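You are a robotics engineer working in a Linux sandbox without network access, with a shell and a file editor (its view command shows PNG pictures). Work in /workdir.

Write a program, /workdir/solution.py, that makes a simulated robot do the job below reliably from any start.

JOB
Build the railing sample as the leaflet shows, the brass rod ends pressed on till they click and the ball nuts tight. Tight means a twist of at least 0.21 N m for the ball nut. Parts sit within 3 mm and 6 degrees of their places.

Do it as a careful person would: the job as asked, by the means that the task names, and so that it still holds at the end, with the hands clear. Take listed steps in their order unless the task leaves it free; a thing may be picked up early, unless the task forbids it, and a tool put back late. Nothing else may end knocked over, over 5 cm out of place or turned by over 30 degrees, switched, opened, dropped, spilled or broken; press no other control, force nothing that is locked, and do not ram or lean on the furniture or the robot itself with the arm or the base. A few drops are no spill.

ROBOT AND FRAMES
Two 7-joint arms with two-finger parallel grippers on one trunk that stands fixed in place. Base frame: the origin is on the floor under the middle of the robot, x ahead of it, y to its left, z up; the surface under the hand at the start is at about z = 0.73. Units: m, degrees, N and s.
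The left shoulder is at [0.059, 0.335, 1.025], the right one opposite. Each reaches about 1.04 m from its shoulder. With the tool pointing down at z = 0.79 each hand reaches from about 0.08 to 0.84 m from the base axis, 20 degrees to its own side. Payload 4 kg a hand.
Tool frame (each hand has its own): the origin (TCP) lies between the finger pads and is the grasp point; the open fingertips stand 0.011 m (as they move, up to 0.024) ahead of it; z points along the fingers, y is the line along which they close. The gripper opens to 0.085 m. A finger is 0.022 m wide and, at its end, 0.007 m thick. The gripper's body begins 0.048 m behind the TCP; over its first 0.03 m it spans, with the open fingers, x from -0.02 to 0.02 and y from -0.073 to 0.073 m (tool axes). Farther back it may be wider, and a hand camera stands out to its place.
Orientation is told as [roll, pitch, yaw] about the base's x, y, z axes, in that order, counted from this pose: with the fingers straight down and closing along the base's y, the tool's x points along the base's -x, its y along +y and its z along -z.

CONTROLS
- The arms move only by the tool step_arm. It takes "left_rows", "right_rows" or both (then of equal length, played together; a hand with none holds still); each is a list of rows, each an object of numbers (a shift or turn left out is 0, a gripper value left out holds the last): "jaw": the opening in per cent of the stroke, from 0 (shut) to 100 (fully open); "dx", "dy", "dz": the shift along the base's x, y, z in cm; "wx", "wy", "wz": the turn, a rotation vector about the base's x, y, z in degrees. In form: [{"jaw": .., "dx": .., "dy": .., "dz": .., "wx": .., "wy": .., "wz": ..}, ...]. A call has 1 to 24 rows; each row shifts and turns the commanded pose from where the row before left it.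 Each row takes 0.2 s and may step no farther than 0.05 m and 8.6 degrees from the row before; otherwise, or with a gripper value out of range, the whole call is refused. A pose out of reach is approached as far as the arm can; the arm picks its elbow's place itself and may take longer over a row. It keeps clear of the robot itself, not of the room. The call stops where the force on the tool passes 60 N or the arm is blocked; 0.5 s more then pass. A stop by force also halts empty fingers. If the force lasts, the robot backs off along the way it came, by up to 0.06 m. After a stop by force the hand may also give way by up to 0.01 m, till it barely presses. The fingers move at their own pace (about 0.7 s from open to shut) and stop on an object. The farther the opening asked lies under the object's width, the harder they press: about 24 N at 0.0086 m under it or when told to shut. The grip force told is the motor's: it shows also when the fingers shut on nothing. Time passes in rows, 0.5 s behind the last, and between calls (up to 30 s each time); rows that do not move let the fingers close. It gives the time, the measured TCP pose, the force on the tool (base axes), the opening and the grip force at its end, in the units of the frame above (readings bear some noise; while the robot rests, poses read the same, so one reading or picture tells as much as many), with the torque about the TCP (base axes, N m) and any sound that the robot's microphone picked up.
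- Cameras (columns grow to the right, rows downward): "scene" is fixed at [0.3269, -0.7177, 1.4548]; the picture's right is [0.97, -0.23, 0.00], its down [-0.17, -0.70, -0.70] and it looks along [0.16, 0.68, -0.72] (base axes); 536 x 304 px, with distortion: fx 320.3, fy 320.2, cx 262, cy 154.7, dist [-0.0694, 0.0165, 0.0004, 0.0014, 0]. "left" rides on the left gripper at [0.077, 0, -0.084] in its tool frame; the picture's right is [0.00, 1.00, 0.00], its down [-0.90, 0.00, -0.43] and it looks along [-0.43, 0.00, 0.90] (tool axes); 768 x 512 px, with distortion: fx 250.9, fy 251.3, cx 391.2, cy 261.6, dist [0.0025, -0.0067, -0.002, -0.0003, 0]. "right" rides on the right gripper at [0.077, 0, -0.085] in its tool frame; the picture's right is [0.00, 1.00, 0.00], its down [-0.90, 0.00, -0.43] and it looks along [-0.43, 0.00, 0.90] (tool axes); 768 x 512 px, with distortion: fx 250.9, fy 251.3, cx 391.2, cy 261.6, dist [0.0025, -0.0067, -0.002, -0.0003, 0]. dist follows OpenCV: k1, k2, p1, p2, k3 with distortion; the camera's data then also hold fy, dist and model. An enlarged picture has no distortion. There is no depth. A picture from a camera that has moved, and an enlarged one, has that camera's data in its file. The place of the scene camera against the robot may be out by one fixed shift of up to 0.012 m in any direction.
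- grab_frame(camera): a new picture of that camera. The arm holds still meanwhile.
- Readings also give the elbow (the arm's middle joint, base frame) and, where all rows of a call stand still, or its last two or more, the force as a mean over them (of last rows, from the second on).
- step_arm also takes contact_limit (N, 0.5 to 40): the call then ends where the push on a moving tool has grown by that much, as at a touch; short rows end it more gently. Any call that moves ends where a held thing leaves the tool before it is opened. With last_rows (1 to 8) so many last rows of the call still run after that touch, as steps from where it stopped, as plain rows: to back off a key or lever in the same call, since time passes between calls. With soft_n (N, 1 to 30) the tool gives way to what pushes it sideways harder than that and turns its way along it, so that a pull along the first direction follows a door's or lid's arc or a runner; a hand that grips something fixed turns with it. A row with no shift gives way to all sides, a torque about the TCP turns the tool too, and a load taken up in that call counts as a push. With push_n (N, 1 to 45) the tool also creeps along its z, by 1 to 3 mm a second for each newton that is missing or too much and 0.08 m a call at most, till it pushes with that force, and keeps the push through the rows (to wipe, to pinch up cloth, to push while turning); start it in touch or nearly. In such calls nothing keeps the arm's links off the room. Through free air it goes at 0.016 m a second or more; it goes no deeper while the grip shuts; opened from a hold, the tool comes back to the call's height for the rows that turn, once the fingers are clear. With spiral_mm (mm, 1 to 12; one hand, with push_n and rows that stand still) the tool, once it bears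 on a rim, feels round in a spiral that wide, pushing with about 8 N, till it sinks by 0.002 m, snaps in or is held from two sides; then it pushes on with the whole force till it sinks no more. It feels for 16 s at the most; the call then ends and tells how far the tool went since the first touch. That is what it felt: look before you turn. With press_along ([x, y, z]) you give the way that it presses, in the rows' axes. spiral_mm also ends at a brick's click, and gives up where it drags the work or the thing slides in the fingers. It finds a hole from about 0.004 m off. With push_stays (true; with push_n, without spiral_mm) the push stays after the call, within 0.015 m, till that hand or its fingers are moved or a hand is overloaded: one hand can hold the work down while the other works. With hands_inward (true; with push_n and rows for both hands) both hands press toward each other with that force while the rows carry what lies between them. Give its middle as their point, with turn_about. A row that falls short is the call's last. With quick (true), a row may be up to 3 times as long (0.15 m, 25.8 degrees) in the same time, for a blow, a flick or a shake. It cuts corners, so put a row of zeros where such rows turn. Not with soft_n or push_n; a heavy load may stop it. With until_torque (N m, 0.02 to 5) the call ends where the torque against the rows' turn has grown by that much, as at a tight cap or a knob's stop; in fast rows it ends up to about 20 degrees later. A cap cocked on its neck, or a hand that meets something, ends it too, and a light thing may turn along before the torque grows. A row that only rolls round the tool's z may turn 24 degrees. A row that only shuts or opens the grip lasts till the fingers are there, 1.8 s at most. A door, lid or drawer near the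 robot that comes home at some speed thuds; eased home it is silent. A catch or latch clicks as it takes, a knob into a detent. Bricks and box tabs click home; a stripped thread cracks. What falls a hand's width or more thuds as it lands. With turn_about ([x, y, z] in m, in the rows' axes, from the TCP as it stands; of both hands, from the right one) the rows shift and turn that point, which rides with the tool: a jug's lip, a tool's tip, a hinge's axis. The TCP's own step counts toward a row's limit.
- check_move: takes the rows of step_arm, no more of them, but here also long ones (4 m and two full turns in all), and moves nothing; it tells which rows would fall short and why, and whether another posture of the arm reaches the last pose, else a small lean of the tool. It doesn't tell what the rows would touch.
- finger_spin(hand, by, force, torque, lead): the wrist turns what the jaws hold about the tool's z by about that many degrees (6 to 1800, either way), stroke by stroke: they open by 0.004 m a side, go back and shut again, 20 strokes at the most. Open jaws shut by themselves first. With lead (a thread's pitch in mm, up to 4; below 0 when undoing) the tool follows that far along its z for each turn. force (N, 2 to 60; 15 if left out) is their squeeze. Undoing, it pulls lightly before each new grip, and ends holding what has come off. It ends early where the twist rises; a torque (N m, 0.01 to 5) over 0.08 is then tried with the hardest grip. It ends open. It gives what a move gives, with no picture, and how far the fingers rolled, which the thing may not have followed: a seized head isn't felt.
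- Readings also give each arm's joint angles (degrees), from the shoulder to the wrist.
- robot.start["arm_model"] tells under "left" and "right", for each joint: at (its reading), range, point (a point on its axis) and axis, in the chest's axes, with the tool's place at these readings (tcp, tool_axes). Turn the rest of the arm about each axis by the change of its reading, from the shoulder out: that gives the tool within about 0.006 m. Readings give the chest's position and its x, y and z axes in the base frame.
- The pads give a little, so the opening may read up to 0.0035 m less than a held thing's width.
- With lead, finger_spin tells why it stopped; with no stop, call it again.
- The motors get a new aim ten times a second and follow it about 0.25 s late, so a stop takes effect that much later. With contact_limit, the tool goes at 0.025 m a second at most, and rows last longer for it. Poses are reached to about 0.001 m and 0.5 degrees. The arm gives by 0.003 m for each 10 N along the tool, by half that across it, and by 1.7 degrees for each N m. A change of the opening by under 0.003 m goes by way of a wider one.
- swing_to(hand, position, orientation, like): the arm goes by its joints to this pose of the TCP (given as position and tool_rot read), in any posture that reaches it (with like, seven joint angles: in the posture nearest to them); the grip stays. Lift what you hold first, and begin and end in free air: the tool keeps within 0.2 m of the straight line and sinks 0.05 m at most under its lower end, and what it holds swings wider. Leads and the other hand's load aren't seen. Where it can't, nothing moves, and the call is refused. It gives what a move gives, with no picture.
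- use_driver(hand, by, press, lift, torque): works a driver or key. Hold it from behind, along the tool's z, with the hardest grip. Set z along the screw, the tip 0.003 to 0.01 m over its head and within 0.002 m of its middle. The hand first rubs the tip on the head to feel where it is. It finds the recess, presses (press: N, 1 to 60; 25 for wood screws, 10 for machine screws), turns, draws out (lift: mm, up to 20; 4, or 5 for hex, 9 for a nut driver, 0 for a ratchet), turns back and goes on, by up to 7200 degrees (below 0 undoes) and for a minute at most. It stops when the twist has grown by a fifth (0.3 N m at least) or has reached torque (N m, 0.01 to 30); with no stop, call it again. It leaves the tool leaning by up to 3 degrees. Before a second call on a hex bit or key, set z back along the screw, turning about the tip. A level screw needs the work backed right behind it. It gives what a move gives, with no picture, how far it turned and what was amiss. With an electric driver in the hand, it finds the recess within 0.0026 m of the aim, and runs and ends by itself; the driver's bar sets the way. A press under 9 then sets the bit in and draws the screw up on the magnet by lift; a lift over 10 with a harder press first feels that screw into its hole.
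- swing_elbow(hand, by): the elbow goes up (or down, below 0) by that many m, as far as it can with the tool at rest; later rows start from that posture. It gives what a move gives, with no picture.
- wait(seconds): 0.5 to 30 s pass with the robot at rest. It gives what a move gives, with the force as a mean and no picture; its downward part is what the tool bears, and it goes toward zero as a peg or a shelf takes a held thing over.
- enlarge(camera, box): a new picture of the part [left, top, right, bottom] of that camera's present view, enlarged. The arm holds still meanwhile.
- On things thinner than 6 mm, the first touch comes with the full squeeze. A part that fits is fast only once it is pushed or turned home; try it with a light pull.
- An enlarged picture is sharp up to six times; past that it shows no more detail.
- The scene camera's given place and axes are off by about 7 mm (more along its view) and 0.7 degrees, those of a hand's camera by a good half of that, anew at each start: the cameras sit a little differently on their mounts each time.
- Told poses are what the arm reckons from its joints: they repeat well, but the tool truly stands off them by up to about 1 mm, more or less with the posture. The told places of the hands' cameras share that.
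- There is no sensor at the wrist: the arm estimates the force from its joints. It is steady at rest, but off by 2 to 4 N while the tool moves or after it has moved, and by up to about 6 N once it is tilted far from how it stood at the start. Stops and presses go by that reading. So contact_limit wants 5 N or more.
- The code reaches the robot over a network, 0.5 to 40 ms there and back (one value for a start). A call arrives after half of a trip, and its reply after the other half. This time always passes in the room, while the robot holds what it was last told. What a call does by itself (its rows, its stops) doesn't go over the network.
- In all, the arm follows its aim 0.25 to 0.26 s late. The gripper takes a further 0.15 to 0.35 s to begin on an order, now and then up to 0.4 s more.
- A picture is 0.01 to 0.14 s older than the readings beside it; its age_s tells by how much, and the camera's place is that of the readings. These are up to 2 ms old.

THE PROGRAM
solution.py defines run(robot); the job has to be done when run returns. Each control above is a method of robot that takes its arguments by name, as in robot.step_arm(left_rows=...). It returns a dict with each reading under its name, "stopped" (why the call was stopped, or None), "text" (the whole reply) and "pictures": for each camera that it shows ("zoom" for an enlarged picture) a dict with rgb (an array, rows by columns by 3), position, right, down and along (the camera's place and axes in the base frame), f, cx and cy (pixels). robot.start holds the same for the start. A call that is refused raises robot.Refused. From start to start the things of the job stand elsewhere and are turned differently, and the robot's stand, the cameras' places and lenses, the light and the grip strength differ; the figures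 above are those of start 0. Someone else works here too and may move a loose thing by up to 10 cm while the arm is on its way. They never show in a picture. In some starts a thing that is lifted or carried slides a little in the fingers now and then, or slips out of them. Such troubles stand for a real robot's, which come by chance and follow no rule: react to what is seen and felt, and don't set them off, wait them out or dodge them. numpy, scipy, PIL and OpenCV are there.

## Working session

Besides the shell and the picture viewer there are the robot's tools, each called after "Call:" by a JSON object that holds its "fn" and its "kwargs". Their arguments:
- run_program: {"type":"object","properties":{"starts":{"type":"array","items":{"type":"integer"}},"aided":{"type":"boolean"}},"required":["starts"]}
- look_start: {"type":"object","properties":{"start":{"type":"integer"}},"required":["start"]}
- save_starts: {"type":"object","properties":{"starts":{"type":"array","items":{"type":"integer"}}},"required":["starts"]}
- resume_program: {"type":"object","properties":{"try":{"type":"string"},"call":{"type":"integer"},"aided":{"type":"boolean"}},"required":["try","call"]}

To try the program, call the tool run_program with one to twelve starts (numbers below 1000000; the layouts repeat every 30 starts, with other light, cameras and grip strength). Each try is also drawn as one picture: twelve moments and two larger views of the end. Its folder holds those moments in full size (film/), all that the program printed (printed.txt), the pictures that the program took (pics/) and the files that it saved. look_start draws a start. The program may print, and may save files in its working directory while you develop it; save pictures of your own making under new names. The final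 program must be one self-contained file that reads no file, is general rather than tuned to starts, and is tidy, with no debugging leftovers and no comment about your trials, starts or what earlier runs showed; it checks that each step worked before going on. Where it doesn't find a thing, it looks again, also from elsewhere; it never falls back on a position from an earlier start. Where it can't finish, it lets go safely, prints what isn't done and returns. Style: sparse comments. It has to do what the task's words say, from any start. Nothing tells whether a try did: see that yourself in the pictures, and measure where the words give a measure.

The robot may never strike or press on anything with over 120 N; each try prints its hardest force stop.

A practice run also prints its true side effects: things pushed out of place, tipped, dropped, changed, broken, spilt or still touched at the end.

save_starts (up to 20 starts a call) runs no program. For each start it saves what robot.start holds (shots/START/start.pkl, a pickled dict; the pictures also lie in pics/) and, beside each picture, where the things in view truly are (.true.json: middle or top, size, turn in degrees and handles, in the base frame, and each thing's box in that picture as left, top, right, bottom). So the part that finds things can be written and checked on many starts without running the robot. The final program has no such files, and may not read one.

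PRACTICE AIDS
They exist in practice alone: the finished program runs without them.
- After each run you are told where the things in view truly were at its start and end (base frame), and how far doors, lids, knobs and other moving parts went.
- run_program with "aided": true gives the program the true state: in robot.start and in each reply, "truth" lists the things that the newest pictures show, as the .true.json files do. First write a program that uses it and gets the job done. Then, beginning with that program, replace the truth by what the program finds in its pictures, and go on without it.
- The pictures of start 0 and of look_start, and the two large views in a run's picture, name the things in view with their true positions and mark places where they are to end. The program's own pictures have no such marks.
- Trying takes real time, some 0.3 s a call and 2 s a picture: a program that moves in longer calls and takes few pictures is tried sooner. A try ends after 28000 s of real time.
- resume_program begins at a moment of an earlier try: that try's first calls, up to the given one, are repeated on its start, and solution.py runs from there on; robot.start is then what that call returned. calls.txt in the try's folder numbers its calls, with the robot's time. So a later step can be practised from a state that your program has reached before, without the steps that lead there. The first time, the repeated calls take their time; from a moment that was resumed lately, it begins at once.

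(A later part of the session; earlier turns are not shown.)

```bash
cd /workdir/dev; cat k_arm.py
```

```text
def fingertip(width):
    """How far the fingertips stand ahead of the TCP at this opening."""
    return np.sqrt(0.057 ** 2 - (width / 2 - 0.0063) ** 2) - 0.033


@lru_cache(maxsize=None)
def hand_shape(opening):
    w, tip = opening / 2, fingertip(opening * MM) / MM

    def finger(half, *profile):
        return [np.array([[x, s * y, z] for x in (half, -half) for y, z in profile]) for s in (1, -1)]

    def box(x0, x1, hy, z0, z1):
        return np.vstack([rect((x1 - x0) / 2, hy, z, (x0 + x1) / 2) for z in (z0, z1)])

    return Shape(bodies=finger(11, (w, tip), (w + 7, tip), (w + 13.5, tip - 6), (w + 13.5, tip - 38), (w, tip - 38)) +
                 finger(18, (w + 2, tip - 38), (w + 14, tip - 30), (w + 30, tip - 46), (62 + w / 4, -65), (45, -100), (13, -100), (13, -55)) +
                 [box(-20, 20, 38, -48, -100), box(-52, -28, 15, -83, -120), box(64, 98, 13, -84, -117), box(30, 80, 45, -117, -170),
                  np.vstack([ring(r, z, 12) for r, z in ((33, -80), (39, -100), (48, -150), (48, -355))])])


def coordinates(T):
    """Position, tilt vector and yaw of a tool pose."""
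    tilt = unit(np.cross(-Z, T[:3, 2])) * np.arccos(np.clip(-T[2, 2], -1, 1))
    flat = Rotation.from_rotvec(-tilt).as_matrix() @ T[:3, :3] @ DOWN
    return np.r_[T[:3, 3], tilt[:2], np.arctan2(flat[1, 0], flat[0, 0])]


def polyline(corners):
    """Tool poses one row apart through these coordinates."""
    c = [corners[0][None]]
    for a, b in zip(corners, corners[1:]):
        steps = max(np.linalg.norm(b[:3] - a[:3]) / 0.04, np.linalg.norm(b[3:] - a[3:]) / np.radians(7.1))
        if steps > 1e-4:
            c.append(np.linspace(a, b, int(np.ceil(steps)) + 1)[1:])
    c = np.vstack(c)
    T = np.tile(np.eye(4), (len(c), 1, 1))
    T[:, :3, 3] = c[:, :3]
    T[:, :3, :3] = (Rotation.from_rotvec(c[:, 3:] * [1, 1, 0]) * Rotation.from_rotvec(c[:, 3:] * [0, 0, 1])).as_matrix() @ DOWN
    return T


def row(A, B, share=1.0):
    step = np.r_[100 * (B[:3, 3] - A[:3, 3]), np.degrees(rotvec(B[:3, :3] @ A[:3, :3].T))] * share
    return dict(zip(('dx', 'dy', 'dz', 'wx', 'wy', 'wz'), step.round(5).tolist()))


REST = {'dx': 0.0}
SWIVELS = np.radians([25, 10, 40, 55, 70])
SIGHT = turn(Y, -13) @ Z


class Setback(Exception):
    pass


class Link:
    """The robot's controls and its newest readings."""

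    def __init__(self, robot):
        self.robot, self.reading, self.heard = robot, robot.start, ''

    def call(self, control, **arguments):
        try:
            reply = getattr(self.robot, control)(**arguments)
        except self.robot.Refused as refusal:
            raise Setback(f'{control} was refused: {refusal}')
        if 'left_position' in reply:
            self.reading = reply
        self.heard += ''.join(line for line in reply['text'].splitlines() if line.startswith('heard'))
        return reply


class Arm:
    def __init__(self, link, side):
        self.link, self.side = link, side
        self.chain = Chain(link.robot.start, side)
        self.first = View(link.robot.start['pictures'][side])
        self.camera = inv(self.T) @ self.first.told
        self.mount = np.eye(4)
        self.held = None

    def read(self, name):
        return np.array(self.link.reading[f'{self.side}_{name}'])

    @property
    def T(self):
        return pose(self.read('position'), Rotation.from_euler('xyz', self.read('tool_rot'), degrees=True).as_matrix() @ DOWN)

    @property
    def hand(self):
        return hand_shape(int(round(float(self.read('opening')) / MM)))

    def play(self, rows, **guards):
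        for first in range(0, len(rows), 24):
            reply = self.link.call('step_arm', **{f'{self.side}_rows': rows[first:first + 24]}, **guards)
            if self.held and not self.holds(self.held.kind):
                raise Setback(f'the {self.held.kind} slipped out')
            if reply['stopped']:
                break
        return reply

    def holds(self, kind):
        return abs(self.read('opening') - WIDTHS[kind]) < 5 * MM

    def line(self, T, step=0.04, rest=0, **guards):
        """Goes straight to a pose."""
        here = self.T
        count = max(np.linalg.norm(T[:3, 3] - here[:3, 3]) / step, np.linalg.norm(rotvec(T[:3, :3] @ here[:3, :3].T)) / np.radians(8))
        count = int(count) + 1
        return self.play([row(here, T, 1 / count)] * count + [REST] * rest, **guards)

    def shift(self, d, **options):
        return self.line(shifted(self.T, d), **options)

    def miss(self, T):
        here = self.T
        return max(np.linalg.norm(T[:3, 3] - here[:3, 3]), 0.1 * np.linalg.norm(rotvec(T[:3, :3] @ here[:3, :3].T)))

    def settle(self, T, within=0.3 * MM):
        for _ in range(3):
            if self.miss(T) < within:
                return
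            if self.line(T, rest=1)['stopped']:
                break
        if self.miss(T) > within + 2 * MM:
            raise Setback('the hand did not reach its place')

    def open(self, width):
        self.play([{'jaw': float(np.clip(width / 0.085 * 100, 0, 100))}, REST])

    def span(self, sense):
        """How many degrees the tool can still roll about its axis in this sense."""
        path = np.array([self.T @ pose(R=turn(Z, sense * angle)) for angle in range(5, 400, 5)])
        room = self.chain.room(self.chain.follow(np.radians(self.read('joint angles'))[None], path[None]))[0]
        return 5 * int(np.argmax(np.r_[room, -90] < min(room[0] - 1, 8)))

    def roll(self, degrees, sink=0.0):
        count = int(abs(degrees) / 23) + 1
        return self.play([{'wz': -degrees / count, 'dz': -100 * sink / count}] * count)

    def ease(self, poses):
        """The joints' room at each pose, for the best elbow swivel."""
        return self.chain.room(self.chain.inverse(np.asarray(poses), SWIVELS, np.ones(len(SWIVELS)))).max(axis=1)

    def clearance(self, poses, points):
        """How near the hand and its load come to the points or to the mat."""
        bodies = [(self.hand, poses)] + ([(self.held.shape, poses @ self.held.grip)] if self.held else [])
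        return min(min(shape.clearance(Ts, points), (Ts[:, 2, :3] @ shape.vertices.T + Ts[:, 2, 3:]).min(initial=2) - MAT)
                   for shape, Ts in bodies)

    def home(self, yaw=0.0):
        return np.r_[self.chain.shoulder[:2] + [0.33, 0.08 * self.chain.outward], 1.14, 0, 0, yaw]

    def route(self, q, here, goals, points):
        """The shortest clear path that the joints can follow to one of the goals, each a pose and those that follow it."""
        start, options = coordinates(here), []
        for index, (first, *others) in enumerate(goals):
            end = coordinates(first)
            tail = [coordinates(T) for T in others]
            for c in tail:
                c[5] = end[5] + (c[5] - end[5] + np.pi) % (2 * np.pi) - np.pi
            spin = (end[5] - start[5]) % (2 * np.pi)
            for yaw in (spin, spin - 2 * np.pi):
                last, *rest = [c + np.eye(6)[5] * (start[5] + yaw - end[5]) for c in [end] + tail]
                beyond = polyline([last] + rest)[1:]
                for height in np.unique(np.maximum([0, start[2] + 0.025, 0.86, 0.93, 1.0, 1.07, 1.15], min(start[2], last[2]))):
                    a, b = (np.r_[c[:2], max(c[2], height), c[3:]] for c in (start, last))
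                    upright = (a + b) / 2 * [1, 1, 1, 0, 0, 1]
                    for via in ([], [upright], [np.r_[self.home()[:2], upright[2:]]]):
                        path = polyline([start, a] + via + [b, last])
                        options.append((index, len(path), np.vstack([path, beyond])))
        longest = max(len(path) for _, _, path in options)
        padded = np.array([path[np.minimum(np.arange(longest), len(path) - 1)] for _, _, path in options])
        room = self.chain.room(self.chain.follow(np.tile(q, (len(options), 1)), padded))
        least = (room - np.minimum(room[:, :1] - 5, 0)).min(axis=1)
        costs = np.array([count for _, count, _ in options]) + np.maximum(20 - room[:, -1], 0) + np.maximum(12 - least, 0)
        for k in np.argsort(costs):
            index, count, path = options[k]
            if least[k] > 1 and self.passes(path[:count], points):
                return index, path[:count]
        return None

    def passes(self, path, points):
        """Whether a path keeps its distance; straight above its ends it may be as close as these are."""
        free = np.ones(len(path), bool)
        for end in path[[0, -1]]:
            above = (np.abs(path - end)[:, :2] < 1e-3).all(axis=(1, 2))
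            if self.clearance(path[above], points) < min(self.clearance(end[None], points) - 2 * MM, 0.008):
                return False
            free &= ~above
        return self.clearance(path[free], points) > 0.014

    def travel(self, goals, points):
        """Goes to the first pose of one of the goals and tells which."""
        found = self.route(np.radians(self.read('joint angles')), self.T, goals, points) or self.unwind(goals, points)
        index, path = found
        if len(path) > 1:
            stopped = self.play([row(A, B) for A, B in zip(path, path[1:])] + [REST] * 2)['stopped']
            if stopped or self.miss(path[-1]) > 0.015:
                raise Setback(f'the {self.side} arm was held up on its way')
        return index

    def unwind(self, goals, points):
        """Swings high up into a fresh posture from which a goal can be reached."""
        for goal in goals:
            T = polyline([self.home(coordinates(goal[0])[5])])
            for q in self.chain.inverse(T, SWIVELS, np.ones(len(SWIVELS)))[0]:
                if self.chain.room(q) > 5 and self.route(q, T[0], [goal], points):
                    self.rise(points)
                    self.link.call('swing_to', hand=self.side, position=T[0, :3, 3].tolist(), like=np.degrees(q).tolist(),
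                                   orientation=Rotation.from_matrix(T[0, :3, :3] @ DOWN).as_euler('xyz', degrees=True).tolist())
                    found = self.route(np.radians(self.read('joint angles')), self.T, goals, points)
                    if found:
                        return found
        raise Setback(f'the {self.side} arm finds no way')

    def rise(self, points):
        yaw = coordinates(self.T)[5]
        goals = [polyline([self.home(yaw + change)]) for change in (0, 1, -1)]
        found = self.route(np.radians(self.read('joint angles')), self.T, goals, points)
        if found is None:
            self.shift([0, 0, max(1.14 - self.T[2, 3], 0)])
        elif len(found[1]) > 1:
            self.play([row(A, B) for A, B in zip(found[1], found[1][1:])])

    def photo(self, points):
        """An enlarged picture of these points from where the hand is."""
        size = self.first.size
        uv = np.clip(self.first.pixels(apply(inv(self.T @ self.camera), points)), 0, size)
        half = size * np.clip((np.ptp(uv, axis=0) / size).max(), 1 / 6, 1) / 2
        middle = np.clip((uv.min(axis=0) + uv.max(axis=0)) / 2, half, size - half)
        box = np.r_[middle - half, middle + half].round().astype(int).tolist()
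        picture = self.link.call('enlarge', camera=self.side, box=box)['pictures']['zoom']
        return View(picture, self.mount, [(self.hand, self.T)])

    def viewpoints(self, point, distance, yaws, lean):
        """Tool poses that show the point clear of the fingers, as upright as the reach allows."""
        inward = unit((self.chain.shoulder - point) * [1, 1, 0])
        for slant in (0, 12, -12, 24, 36):
            turns = [turn(np.cross(Z, inward), slant) @ aim(yaw, lean) for yaw in yaws]
            poses = np.array([pose(point - R @ (distance * SIGHT + self.camera[:3, 3]), R) for R in turns])
            easy = self.ease(poses) > 12
            if easy.any():
                return poses[easy]
        return []
```

```bash
cd /workdir/dev; cat k_bench.py
```

```text
YAWS = tuple(range(0, 360, 30))
STACK = {'cover': 0.0, 'neck': POST_TOP, 'rail': 0.1643, 'washer': 0.1843, 'nut': 0.193}
SURE, DOUBTFUL = 0.42, 0.25
CEILING = grid((0.5, 0.02), (0.8, 0.02), None) + [0.65, 0, 0.95]


class Bench:
    """What is known of the bench, and the looking that keeps it up to date."""

    def __init__(self, robot):
        self.link = Link(robot)
        self.arms = self.left, self.right = Arm(self.link, 'left'), Arm(self.link, 'right')
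        self.plate = self.mat = self.active = self.gauged = None
        self.fixtures, self.loose, self.built = [], [], {}
        self.missed = {}
        self.unseen = np.vstack([CEILING, CEILING[CEILING[:, 0] > 0.78] + 0.05 * Z])
        self.parked = set()

    @property
    def things(self):
        return self.fixtures + self.loose + list(self.built.values())

    def others(self, *things):
        return [other for other in self.things if other not in things]

    def cloud(self, *but):
        return np.vstack([self.unseen] + [thing.cloud for thing in self.others(*but)])

    def obstacles(self, arm):
        other = self.arms[arm is self.left]
        return np.vstack([self.cloud(), apply(other.T, other.hand.cloud)])

    def park(self, arm):
        if arm not in self.parked:
            side = arm.chain.outward
            arm.travel([[pose([0.28, side * 0.56, 1.1], aim(side * yaw))] for yaw in range(-90, 210, 30)], self.obstacles(arm))
            self.parked.add(arm)

    def use(self, arm):
        self.park(self.arms[arm is self.left])
        self.parked.discard(arm)
        self.active = arm

    def nearest_arms(self, point):
        return sorted(self.arms, key=lambda arm: np.linalg.norm(arm.chain.shoulder - point) - 0.12 * (arm is self.active))

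    def look(self, arm, points, distance, yaws=YAWS, lean=0, subjects=()):
        """Takes the camera to a place that shows the points and gives its picture, or None if there is no such place."""
        middle, obstacles = (points.min(axis=0) + points.max(axis=0)) / 2, self.obstacles(arm)
        tall = [thing for thing in self.others(*subjects) if thing.middle[2] > middle[2] + 0.03 and subjects]
        for far in distance * np.array([1, 1.3, 1.7]):
            poses = [T for T in arm.viewpoints(middle, far, yaws, lean) if arm.clearance(T[None], obstacles) > 0.02 and not any(
                thing.shape.hides(apply(inv(thing.T) @ T, arm.camera[:3, 3]), apply(inv(thing.T), middle[None]))[0] for thing in tall)]
            if poses:
                arm.travel([[T] for T in poses], obstacles)
                return arm.photo(points)
        return None

    def circle(self, arm, points, distance, subjects=()):
        """Pictures of the points from up to three sides."""
        yaws = YAWS
        for _ in range(3):
            view = self.look(arm, points, distance, yaws, 10, subjects) if yaws else None
            if view is None:
                return
            yield view
            yaws = [yaw for yaw in yaws if np.cos(np.radians(yaw) - coordinates(arm.T)[5]) < 0.2]

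    def find_plate(self):
        plate = spot_plate([View(picture) for picture in self.link.robot.start['pictures'].values()])
        for arm, yaw in product(self.arms, (0, 180)):
            if plate is None:
                self.use(arm)
                view = self.look(arm, rect(0.25, 0.35, PLATE, 0.5), 0.45, [yaw])
                plate = spot_plate([view]) if view else None
        if plate is None:
            raise Setback('the base plate was not found')
        return plate

    def tiles(self, arm, centre, offsets, distance=0.42):
        """Pictures of this arm's half of the bench."""
        side = arm.chain.outward
        views = [self.look(arm, rect(0.3, 0.19, MAT, centre[0], centre[1] + side * y), distance, [side * 90]) for y in offsets]
        return [view for view in views if view]

    def tune(self, arm, plate):
        """Calibrates the arm's camera on the plate; gives the plate's pose and pictures of the bench."""
        self.use(arm)
        arm.open(0.085)
        side, corners = arm.chain.outward, Thing('plate', plate).box(0.02)
        yaws = np.arange(0, 360, 90) * side
        views = [self.look(arm, corners, 0.38 if yaw % 180 == 0 else 0.34, [yaw]) for yaw in yaws]
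        fingers, tool = arm.photo(apply(arm.T, rect(0.02, 0.075, 0.0))), arm.T
        fingers.blockers = []
        tiles = self.tiles(arm, plate[:3, 3], (0.0, 0.17, 0.33, 0.5) if side > 0 else (0.05, 0.22, 0.39, 0.56))
        views = [view for view in views if view]
        arm.mount, plate, quality = calibrate(views + tiles[:2], fingers, tool, plate)
        for view in views + tiles:
            view.T = view.told @ arm.mount
        return (plate, tiles) if quality > 0.35 else (spot_plate(views + tiles), None)

    def explore(self):
        plate, views = self.find_plate(), []
        for arm in self.arms:
            for _ in range(3):
                seen, tiles = self.tune(arm, plate)
                plate = plate if seen is None else seen
                if tiles:
                    break
            else:
                raise Setback('the base plate was not made out')
            views += tiles
        self.plate = Thing('plate', plate)
        self.mat, leaflet = furnish(views, plate)
        self.fixtures = [self.plate, leaflet]
        wanted = {kind: count for kind, count in PARTS.items() if kind != 'rod'} | {'full rack': 1, 'block': 2}
        for thing in self.chart(views).search(wanted, self.things):
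            if thing.kind == 'full rack':
                self.fixtures.append(Thing('rack', thing.T))
                self.loose += [Thing('rod', thing.T @ slot, thing.score) for slot in SLOTS]
            else:
                (self.loose if thing.kind in PARTS else self.fixtures).append(thing)

    def chart(self, views, centre=None, half=0.16):
        low, high = self.mat[:2, 3] - [0.205, 0.68], self.mat[:2, 3] + [0.38, 0.68]
        if centre is not None:
            low, high = np.maximum(low, centre[:2] - half), np.minimum(high, centre[:2] + half)
        return Chart([view.among([]) for view in views], self.mat, low, high)

    def lacking(self):
        counts = {kind: count - sum(thing.kind == kind for thing in self.things) for kind, count in PARTS.items()}
        return {kind: count for kind, count in counts.items() if count > 0}

    def lose(self, thing, where):
        self.loose = [other for other in self.loose if other is not thing]
        self.missed[thing.kind] = np.r_[where[:2], MAT]

    def hunt(self, kind):
        """Looks for a missing part, first where it was missed and then all over the bench."""
        spot = self.missed.pop(kind, None)
        if spot is not None:
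            arm = self.nearest_arms(spot)[0]
            self.use(arm)
            half = 0.13 + SHAPES[kind].radius
            views = list(self.circle(arm, rect(half, half, MAT, *spot[:2]), 0.3))
            found = self.chart(views, spot, half).search({kind: 1}, self.things) if views else []
            if found and found[0].score > 0.3:
                self.loose += found
                return
        views, jitter = [], np.random.uniform(-0.05, 0.05, 2)
        for arm in self.nearest_arms(self.plate.middle):
            self.use(arm)
            views += self.tiles(arm, self.plate.middle[:2] + jitter, (0.07, 0.24, 0.41, 0.58))
        self.loose += self.chart(views).search(self.lacking(), self.things)

    def inspect(self, arm, thing, thorough=False):
        """Looks closely at a loose part, brings its pose up to date and gives the pictures."""
        self.use(arm)
        views, seen = [], None
        for view in self.circle(arm, thing.box(0.02), 0.18 + thing.shape.radius, [thing]):
            views.append(view.among(self.others(thing)))
            if thing.plain and not thorough:
                seen = weigh(views, thing.kind, thing.T, close=True)
                if seen.score > SURE:
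                    break
        else:
            seen = study(views, thing, self.mat) if views else None
        if seen is None or seen.score < DOUBTFUL:
            self.lose(thing, thing.middle)
            raise Setback(f'the {thing.kind} is not where it seemed to be')
        thing.T, thing.score, thing.plain = seen.T, seen.score, seen.plain
        return views

    def place(self, kind, index):
        """Where a part belongs in the sample as it stands."""
        if kind == 'post':
            return self.plate.T @ pose([0, SPAN * (1 - 2 * index), 0], turn(Z, 90))
        posts = [self.built['post', k].T for k in (0, 1)]
        if kind in ('cover', 'neck', 'washer', 'nut'):
            return posts[index] @ pose(STACK[kind] * Z)
        left, right = (apply(post, (STACK[kind] if kind == 'rail' else HOLES[index]) * Z) for post in posts)
        along = unit(right - left)
        across = unit(np.cross(Z, along))
        if kind == 'rail':
            return pose((left + right) / 2, np.c_[along, across, np.cross(along, across)])
        return pose(left - 0.015 * along if kind == 'rod' else right + 0.0155 * along, np.c_[np.cross(across, along), across, along])

    def gauge(self, arm, yaws=(0, 30, 150, 180, 210, 330)):
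        """Measures where the plate and its posts stand and gives the picture."""
        self.use(arm)
        plate = self.plate
        for margin in (0.0, 0.11):
            box = apply(plate.T, np.vstack([rect(0.045 + margin, 0.135 + margin, 0), rect(0.025, 0.13, 0.21 if self.built else 0.04)]))
            view = self.look(arm, box, 0.32, yaws, 10)
            if view is None:
                raise Setback('there is no view of the plate')
            frame = [(thing.shape, inv(plate.T) @ thing.T) for thing in self.things if thing is plate or thing.kind == 'post' and thing not in self.loose]
            T = locate(view.among(self.others(plate) if not margin else []), frame, plate.T, 0.008 + margin)
            if T is not None:
                break
        else:
            raise Setback('the plate is not where it was')
        move, plate.T = T @ inv(plate.T), T
        for thing in self.built.values():
            thing.T = move @ thing.T
        for (kind, index), thing in self.built.items():
            if kind == 'post':
                T = self.place(kind, index)
                thing.T = fit([view.among(self.others(thing))], thing.shape, T, T, (0.3, 0.3, 0.1, 0.4, 0.4, 0.6), (2.5, 1.5, 1, 0.7))
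            else:
                thing.T = self.place(kind, index)
        self.gauged = arm
        return view

    def shown(self, view, thing):
        """How well a picture shows the thing in its place."""
        view.among(self.others(thing))
        T = fit([view], thing.shape, thing.T, pose(thing.middle), (0.6, 0.6, 0.3, 0.3, 0.3, 0.5), (1.5, 1))
        return support([view], thing.shape, T)

    def free_spots(self, arms, thing, radius):
        """Clear places on the mat that these arms reach with ease, the best first."""
        spots = apply(self.mat, grid((0.17, 0.02), (0.41, 0.02), None))
        points = self.cloud(thing)
        low, tall = (cKDTree(cloud[:, :2]).query(spots[:, :2])[0] for cloud in (points, points[points[:, 2] > 0.82]))
        room = np.minimum.reduce([low, tall - 0.05, inside(self.mat, spots) + 0.02]) - radius
        ease = np.min([arm.ease([pose(spot + 0.15 * Z, DOWN) for spot in spots]) for arm in arms], axis=0)
        chosen = []
        for k in np.argsort(-np.minimum(room, 0.06) - ease * MM):
            if room[k] > -radius / 2 + 0.02 and ease[k] > 10 and len(chosen) < 4 and all(np.linalg.norm(spots[k] - other) > 0.06 for other in chosen):
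                chosen.append(spots[k])
        return chosen
```

```bash
cd /workdir/dev; cat k_vis.py k_parts.py
```

```text
def ring(radius, z, n=48):
    a = np.linspace(0, 2 * np.pi, n, endpoint=False)
    return np.c_[radius * np.cos(a), radius * np.sin(a), np.full(n, z)]


def rect(hx, hy, z, x=0.0, y=0.0):
    return np.array([[x + hx, y + hy, z], [x - hx, y + hy, z], [x - hx, y - hy, z], [x + hx, y - hy, z]], float)


def loop(points):
    return np.stack([points, np.roll(points, -1, axis=0)], axis=1)


def lathe(*profile):
    return np.vstack([ring(r, z) for r, z in profile])


def prism(*levels):
    """Edges of a stack of like polygons."""
    return np.vstack([loop(p) for p in levels] + [np.stack(pair, axis=1) for pair in zip(levels, levels[1:])])


def hidden(planes, eye, points):
    """Which points the convex body hides from the eye."""
    a = planes[:, :3] @ eye + planes[:, 3]
    b = points @ planes[:, :3].T + planes[:, 3]
    t = a / np.where(a == b, 1e-12, a - b)
    enter = np.where((a > 0) & (b <= 0), t, 0).max(axis=1)
    leave = np.where((a <= 0) & (b > 0), t, 1).min(axis=1)
    return ~((a > 0) & (b > 0)).any(axis=1) & (0 < enter) & (enter < leave)


class Shape:
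    """A part in mm: convex bodies seen by their outline, convex blocks seen by their edges, and marks."""

    def __init__(self, bodies=(), blocks=(), marks=()):
        self.bodies = [np.asarray(b) * MM for b in bodies]
        self.marks = np.vstack([np.empty((0, 2, 3)), *blocks, *marks]) * MM
        solids = self.bodies + [b.reshape(-1, 3) * MM for b in blocks]
        hulls = [ConvexHull(solid[::3] if len(solid) > 90 else solid) for solid in solids]
        self.planes = [np.unique(hull.equations.round(7), axis=0) + [0, 0, 0, 0.15 * MM] for hull in hulls]
        self.solids, self.vertices = solids, np.vstack(solids)
        self.low, self.high = self.vertices.min(axis=0), self.vertices.max(axis=0)
        self.middle, self.radius = (self.low + self.high) / 2, np.linalg.norm(self.high - self.low) / 2
        self.corners = np.array(np.meshgrid(*zip(self.low, self.high))).reshape(3, -1).T

    @cached_property
    def cloud(self):
        """Points on the surface, some 5 mm apart."""
        points = []
        for solid, planes in zip(self.solids, self.planes):
            spans = zip(solid.min(axis=0), solid.max(axis=0))
            grid = np.array(np.meshgrid(*[np.linspace(a, b, min(3 + 2 * int((b - a) / 0.011), 45)) for a, b in spans])).reshape(3, -1).T
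            depth = (grid @ planes[:, :3].T + planes[:, 3]).max(axis=1)
            points.append(grid[(depth < 1.5 * MM) & (depth > -3 * MM)])
        return np.vstack(points)

    def clearance(self, poses, points, enough=0.03):
        """How near the points come to the shape in any of these poses."""
        least = enough
        for T in poses:
            near = points[(np.abs(points - apply(T, self.middle)) < np.abs(T[:3, :3]) @ (self.high - self.middle) + least).all(axis=1)]
            local = (near - T[:3, 3]) @ T[:3, :3]
            for solid, planes in zip(self.solids, self.planes):
                close = local[((local > solid.min(axis=0) - enough) & (local < solid.max(axis=0) + enough)).all(axis=1)]
                least = (close @ planes[:, :3].T + planes[:, 3]).max(axis=1).min(initial=least)
            if least < 0:
                break
        return least

    def hides(self, eye, points):
        return np.any([hidden(planes, eye, points) for planes in self.planes], axis=0)

    def contour(self, eye, count):
        """Points and tangents along what shows from the eye, in the part's frame."""
        segments = [self.marks]
        for body in self.bodies:
            ahead = unit(body.mean(axis=0) - eye)
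            side = unit(np.cross(ahead, np.eye(3)[np.argmin(np.abs(ahead))]))
            rays = (body - eye) @ np.array([side, np.cross(ahead, side), ahead]).T
            hull = cv2.convexHull((1000 * rays[:, :2] / rays[:, 2:]).astype(np.float32), returnPoints=False)
            segments.append(loop(body[hull.ravel()]))
        a, b = np.vstack(segments).swapaxes(0, 1)
        lengths = np.linalg.norm(unit(b - eye) - unit(a - eye), axis=1)
        ends = np.cumsum(lengths)
        at = (np.arange(count) + 0.5) / count * ends[-1]
        k = np.searchsorted(ends, at)
        points = b[k] + (a - b)[k] * ((ends[k] - at) / lengths[k])[:, None]
        shown = ~self.hides(eye, points)
        return points[shown], unit(b - a)[k][shown]

    def halo(self, eye, count, gap):
        """Points and tangents along a line that runs round the silhouette at this gap."""
        points, tangents = self.contour(eye, count)
        across = unit(np.cross(tangents, points - eye))
        points, tangents, across = np.r_[points, points], np.r_[tangents, tangents], np.r_[across, -across]
        outside = ~np.any([self.hides(eye, 3 * (points + d * across) - 2 * eye) for d in (0.5 * MM, 1.5 * gap)], axis=0)
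        return (points + gap * across)[outside], tangents[outside]


def sample(image, uv):
    uv = uv.astype(np.float32)
    flat = uv.reshape(len(uv), -1, 2)
    values = cv2.remap(image, flat[..., 0], flat[..., 1], cv2.INTER_LINEAR, borderMode=cv2.BORDER_REPLICATE)
    return values.reshape(uv.shape[:-1] + image.shape[2:])


def directions(image, faint):
    """Edge directions with the angle doubled, so that their sign drops out; length 1 for a clear edge."""
    gx, gy = (cv2.Sobel(image, cv2.CV_32F, *d, scale=1 / 8) for d in ((1, 0), (0, 1)))
    xx, yy, xy = (product @ np.ones(3, np.float32) for product in (gx * gx, gy * gy, gx * gy))
    return np.dstack([xx - yy, 2 * xy]) / (xx + yy + faint ** 2)[..., None]


def pattern(normals):
    """The doubled directions of a contour, weighted so that its rarer directions count as much as the common ones."""
    weights = (normals @ inv(normals.T @ normals + 0.15 * len(normals) * np.eye(2)) * normals).sum(axis=1)
    u, v = normals.T
    return (np.c_[u * u - v * v, 2 * u * v] * (weights / weights.sum())[:, None]).astype(np.float32)


class View:
    """An undistorted picture, its camera pose and the things that may stand in its way."""

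    def __init__(self, picture, mount=np.eye(4), hands=()):
        axes = Rotation.from_matrix(np.array([picture['right'], picture['down'], picture['along']]).T).as_matrix()
        self.told = pose(picture['position'], axes)
        self.T = self.told @ mount
        self.f, self.centre = picture['f'], np.array([picture['cx'], picture['cy']])
        self.rgb = np.ascontiguousarray(picture['rgb'])
        self.size = np.array(self.rgb.shape[1::-1])
        self.hands = self.blockers = list(hands)
        self.blurred = {}

    def among(self, things):
        self.blockers = self.hands + [(thing.shape, thing.T) for thing in things]
        return self

    @cached_property
    def tone(self):
        return cv2.GaussianBlur(np.sqrt(self.rgb.astype(np.float32) + 8), (0, 0), 1.0)

    @cached_property
    def edges(self):
        return directions(self.tone, 4 * self.grain)

    @cached_property
    def grain(self):
        slopes = np.dstack([cv2.Sobel(self.tone, cv2.CV_32F, *d, scale=1 / 8)[::3, ::3] for d in ((1, 0), (0, 1))])
        return float(np.percentile(np.linalg.norm(slopes, axis=2), 40)) + 0.005

    @property
    def eye(self):
        return self.T[:3, 3]

    def pixels(self, local):
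        return self.centre + self.f * local[..., :2] / np.maximum(local[..., 2:], 1e-3)

    def project(self, points):
        return self.pixels(apply(inv(self.T), points))

    def on_level(self, uv, z):
        rays = np.c_[(np.reshape(uv, (-1, 2)) - self.centre) / self.f, np.ones(np.size(uv) // 2)] @ self.T[:3, :3].T
        return self.eye + rays * ((z - self.eye[2]) / np.minimum(rays[:, 2], -1e-3))[:, None]

    def shows(self, points, border=3):
        uv = self.project(points)
        shown = ((uv > border) & (uv < self.size - 1 - border)).all(axis=1)
        rays = unit(points - self.eye)
        for shape, T in self.blockers:
            middle = apply(T, shape.middle) - self.eye
            near = shown & ((rays @ middle) ** 2 > middle @ middle - shape.radius ** 2)
            if near.any():
                shown[near] = ~shape.hides(apply(inv(T), self.eye), apply(inv(T), points[near]))
        return shown

    def outline(self, shape, T, count, gap=0.0):
        """The shown points of a part's contour, their normals in the picture, and the share that shows."""
        eye = apply(inv(T), self.eye)
        points, tangents = shape.halo(eye, count, gap) if gap else shape.contour(eye, count)
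        shown = self.shows(apply(T, points))
        points, tangents = points[shown], tangents[shown]
        along = unit(self.project(apply(T, points + tangents * 0.1 * MM)) - self.project(apply(T, points)))
        return points, along[:, ::-1] * [1, -1], shown.mean() if len(shown) else 0.0

    def scale(self, point):
        return self.f / max(apply(inv(self.T), point)[2], 0.02)

    def match(self, shape, T, reach, count=400):
        """For points of the contour, the nearest clear edge across it."""
        points, normals, _ = self.outline(shape, T, count)
        if not len(points):
            return points, normals, np.empty(0), np.empty(0)
        uv = self.project(apply(T, points))
        wide = max(reach * self.scale(apply(T, shape.middle)), 2.0)
        steps = np.arange(-np.ceil(wide) - 2, np.ceil(wide) + 3)
        line = uv[:, None] + steps[:, None] * normals[:, None]
        along = (normals[:, ::-1] * [-1, 1])[:, None]
        profile = sum(sample(self.tone, line + k * along) for k in (-2, 0, 2)) / 3
        slope = np.linalg.norm(profile[:, 2:] - profile[:, :-2], axis=2) / 2
        before, here, after = slope[:, :-2], slope[:, 1:-1], slope[:, 2:]
        clear = here ** 2 / (here ** 2 + (4 * self.grain) ** 2)
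        merit = clear * here ** 0.2 * np.exp(-(steps[2:-2] / wide) ** 2) * ((here >= before) & (here > after))
        k = (np.arange(len(uv)), merit.argmax(axis=1))
        offset = steps[2:-2][k[1]] + np.clip(0.5 * (after[k] - before[k]) / np.maximum(2 * here[k] - before[k] - after[k], 1e-6), -1, 1)
        return points, normals, (uv * normals).sum(axis=1) + offset, clear[k] * (merit[k] > 0)

    def clutter(self, shape, T):
        """How much of the ground just outside the silhouette has strong edges along it."""
        points, normals, _ = self.outline(shape, T, 120, 4 / self.scale(apply(T, shape.middle)))
        if len(points) < 8:
            return 0.0
        edges = sample(self.edges, self.project(apply(T, points)))
        return float((edges * np.linalg.norm(edges, axis=1, keepdims=True) ** 4 * pattern(normals)).sum())

    def agreement(self, shape, T, shifts=np.zeros((1, 3)), blur=0.4 * MM, count=240):
        """How well edges in the picture run along the contour, for each shift of the part, and how much of it shows."""
        points, normals, share = self.outline(shape, T, count)
        if len(points) < 8:
            return np.zeros(len(shifts)), 0.0
        sigma = round(max(blur * self.scale(apply(T, shape.middle)), 0.5) * 2) / 2
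        if sigma not in self.blurred:
            self.blurred[sigma] = cv2.GaussianBlur(self.edges, (0, 0), sigma) * np.sqrt(1 + (sigma / 2) ** 2)
        R = self.T[:3, :3]
        local = ((apply(T, points) - self.eye) @ R).astype(np.float32) + (shifts @ R).astype(np.float32)[:, None]
        return np.tensordot(sample(self.blurred[sigma], self.pixels(local)), pattern(normals)), share


def nudge(x):
    return pose(x[:3], Rotation.from_rotvec(x[3:6]).as_matrix())


def adjust(sights, model, sigma, reaches):
    """Robust fit of contours: sights pairs views with shapes, model(x) gives their poses, sigma how free each x is."""
    x = np.zeros(len(sigma))
    for reach in reaches:
        matches = [(view, view.scale(apply(T, shape.middle)) * reach / 4, *view.match(shape, T, reach))
                   for (view, shape), T in zip(sights, model(x * sigma))]
        weight = np.concatenate([match[-1] for match in matches])

        def misfit(x):
            return np.concatenate([((view.project(apply(T, points)) * normals).sum(axis=1) - target) / scale
                                   for (view, scale, points, normals, target, _), T in zip(matches, model(x * sigma))])

        r = misfit(x)
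        J = np.array([(misfit(x + d) - r) / 1e-3 for d in 1e-3 * np.eye(len(x))]).T
        step = np.zeros(len(x))
        for k in range(8):
            w = 0.1 * weight / (1 + (r + J @ step) ** 2 / (9 if k < 2 else 1)) ** (1 if k < 5 else 2)
            step = -np.linalg.solve(J.T @ (w[:, None] * J) + np.eye(len(x)), J.T @ (w * r) + x)
        x = x + step
    near = np.abs(r + J @ step) < 1.5
    return x * sigma, float((weight * near).sum() / max(len(weight), 1))


def fit(views, shape, T, pivot, free, reaches):
    """Fits a part's pose; free tells how far it may shift (mm) along and turn (degrees) about the pivot's axes."""
    rest = inv(pivot) @ T
    sigma = np.r_[np.multiply(free[:3], MM), np.radians(free[3:])]
    x, _ = adjust([(view, shape) for view in views], lambda x: [pivot @ nudge(x) @ rest] * len(views), sigma, np.multiply(reaches, MM))
    return pivot @ nudge(x) @ rest


def support(views, shape, T):
    """How well the pictures bear a pose out, from 0 to 1."""
    scores, shares = np.array([np.r_[view.agreement(shape, T)] for view in views]).T
    return float(scores @ shares / (shares.sum() + 0.1))


def seek(views, shape, poses, shifts, blur):
    """The best of these poses, with the best of these shifts."""
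    scores = np.array([sum(np.multiply(*view.agreement(shape, T, shifts, blur, 120)) for view in views) for T in poses])
    best, shift = np.unravel_index(scores.argmax(), scores.shape)
    return shifted(poses[best], shifts[shift])


def bore(z, radius, x):
    return loop(ring(radius, 0, 24)[:, [2, 0, 1]] + [x, 0, z])


TABLE, MAT, RAISED, PLATE = 0.730, 0.742, 0.750, 0.754
SPAN, HOLES, POST_TOP, STUD_TOP = 0.080, (0.055, 0.088, 0.121), 0.150, 0.202
ROD_LENGTH = 0.1995
WIDTHS = {'post': 0.030, 'cover': 0.052, 'rod': 0.010, 'end': 0.020, 'neck': 0.0255, 'rail': 0.040, 'washer': 0.036, 'nut': 0.034}

SHAPES = {
    'plate': Shape(blocks=[prism(rect(36.8, 128.9, -1), rect(36.8, 128.9, 0))] +
                          [prism(rect(12.6, 12.6, 0, 0, y), rect(12.6, 12.6, 36, 0, y), rect(10.1, 10.1, 38.2, 0, y))
                           for y in (80, -80)],
                   marks=[loop(rect(8, 30, 1, -25))]),
    'mat': Shape(bodies=[np.vstack([rect(199.5, 429.7, z) for z in (-1, 0)])]),
    'leaflet': Shape(bodies=[[(x, y, z) for x, z in ((0, 0), (144, 260), (170, 0)) for y in (211, -211)]]),
    'rack': Shape(bodies=[np.vstack([rect(85, 5, z, 0, y) for z in (0, 12)]) for y in (65, -65)]),
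    'block': Shape(bodies=[np.vstack([rect(11.8, 11.8, z) for z in (0, 12)])]),
    'post': Shape(bodies=[lathe((3.7, 150), (3.7, 201.2), (3, 202))],
                  blocks=[prism(rect(14.8, 14.8, 0), rect(14.8, 14.8, 150))],
                  marks=[bore(z, 5.4, x) for z in (55, 88, 121) for x in (14.8, -14.8)]),
    'cover': Shape(bodies=[np.vstack([rect(26, 24, z) for z in (0, 8)] + [rect(24, 26, z) for z in (0, 8)]),
                           np.vstack([rect(21.5, 21.5, 8), rect(21.5, 21.5, 11.5), rect(18.5, 18.5, 14)])],
                   marks=[loop(rect(15.55, 15.55, 14))] * 2),
    'rod': Shape(bodies=[lathe((9, 0), (9, -2), (6.5, -4.3), (2.5, -5.4)), lathe((5, 0), (5, 188.7), (3.7, 190)),
                         lathe((3, 190), (3, 198.7), (2.3, 199.5))]),
    'end': Shape(bodies=[lathe((8.6, 0), (10, 1.2), (10, 15.6), (8, 19.8), (0.5, 21))]),
    'neck': Shape(bodies=[lathe((11.6, z), (12.55, z + 1.8), (12.9, z + 3.6), (12.55, z + 5.4), (11.6, z + 7.2))
                          for z in (0, 7.4)],
                  marks=[loop(ring(5.3, 14.6)), loop(ring(4.5, 13.9)), loop(ring(5.3, 0))]),
    'rail': Shape(blocks=[prism(rect(124.7, 19.9, 0), rect(124.7, 19.9, 19.7))],
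                  marks=[loop(ring(5.3, z) + [x, 0, 0]) for x in (80, -80) for z in (0, 19.7)]),
    'washer': Shape(bodies=[lathe((18, 0), (18, 6.3), (16.3, 7.4)), lathe((13.5, 7.4), (13.5, 9.6))],
                    marks=[loop(ring(5.35, 9.6)), loop(ring(13.5, 9.6))]),
    'nut': Shape(bodies=[lathe(*[(17 * np.sin(a), 26.1 + 17 * np.cos(a)) for a in np.linspace(0.05, 2.6, 14)]),
                         lathe((10, 0), (10, 9))]),
}
SLOTS = [pose([x, 0.1, 0.017], turn(X, 90)) for x in (-0.06, 0, 0.06)]
SHAPES['full rack'] = Shape(bodies=[body / MM for body in SHAPES['rack'].bodies] +
                                   [apply(slot, body) / MM for slot in SLOTS for body in SHAPES['rod'].bodies])
PAD_EDGE = [(6.05 + 4.8 * np.cos(a), 5.9 + 4.8 * np.sin(a)) for a in np.linspace(0, np.pi / 2, 6)] + [(10.85, -26.7)]
OPEN_PADS = Shape(bodies=[[(0.4 + side * x, finger * y, z) for x, z in PAD_EDGE for side in (1, -1) for y in (42.5, 49.15)]
                          for finger in (1, -1)])


def grid(*spans):
    """All points of a lattice; each span is (half width, step) or None."""
    axes = [np.arange(-(span[0] // span[1]), span[0] // span[1] + 1) * span[1] if span else [0.0] for span in spans]
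    return np.array(np.meshgrid(*axes, indexing='ij')).reshape(len(spans), -1).T
```

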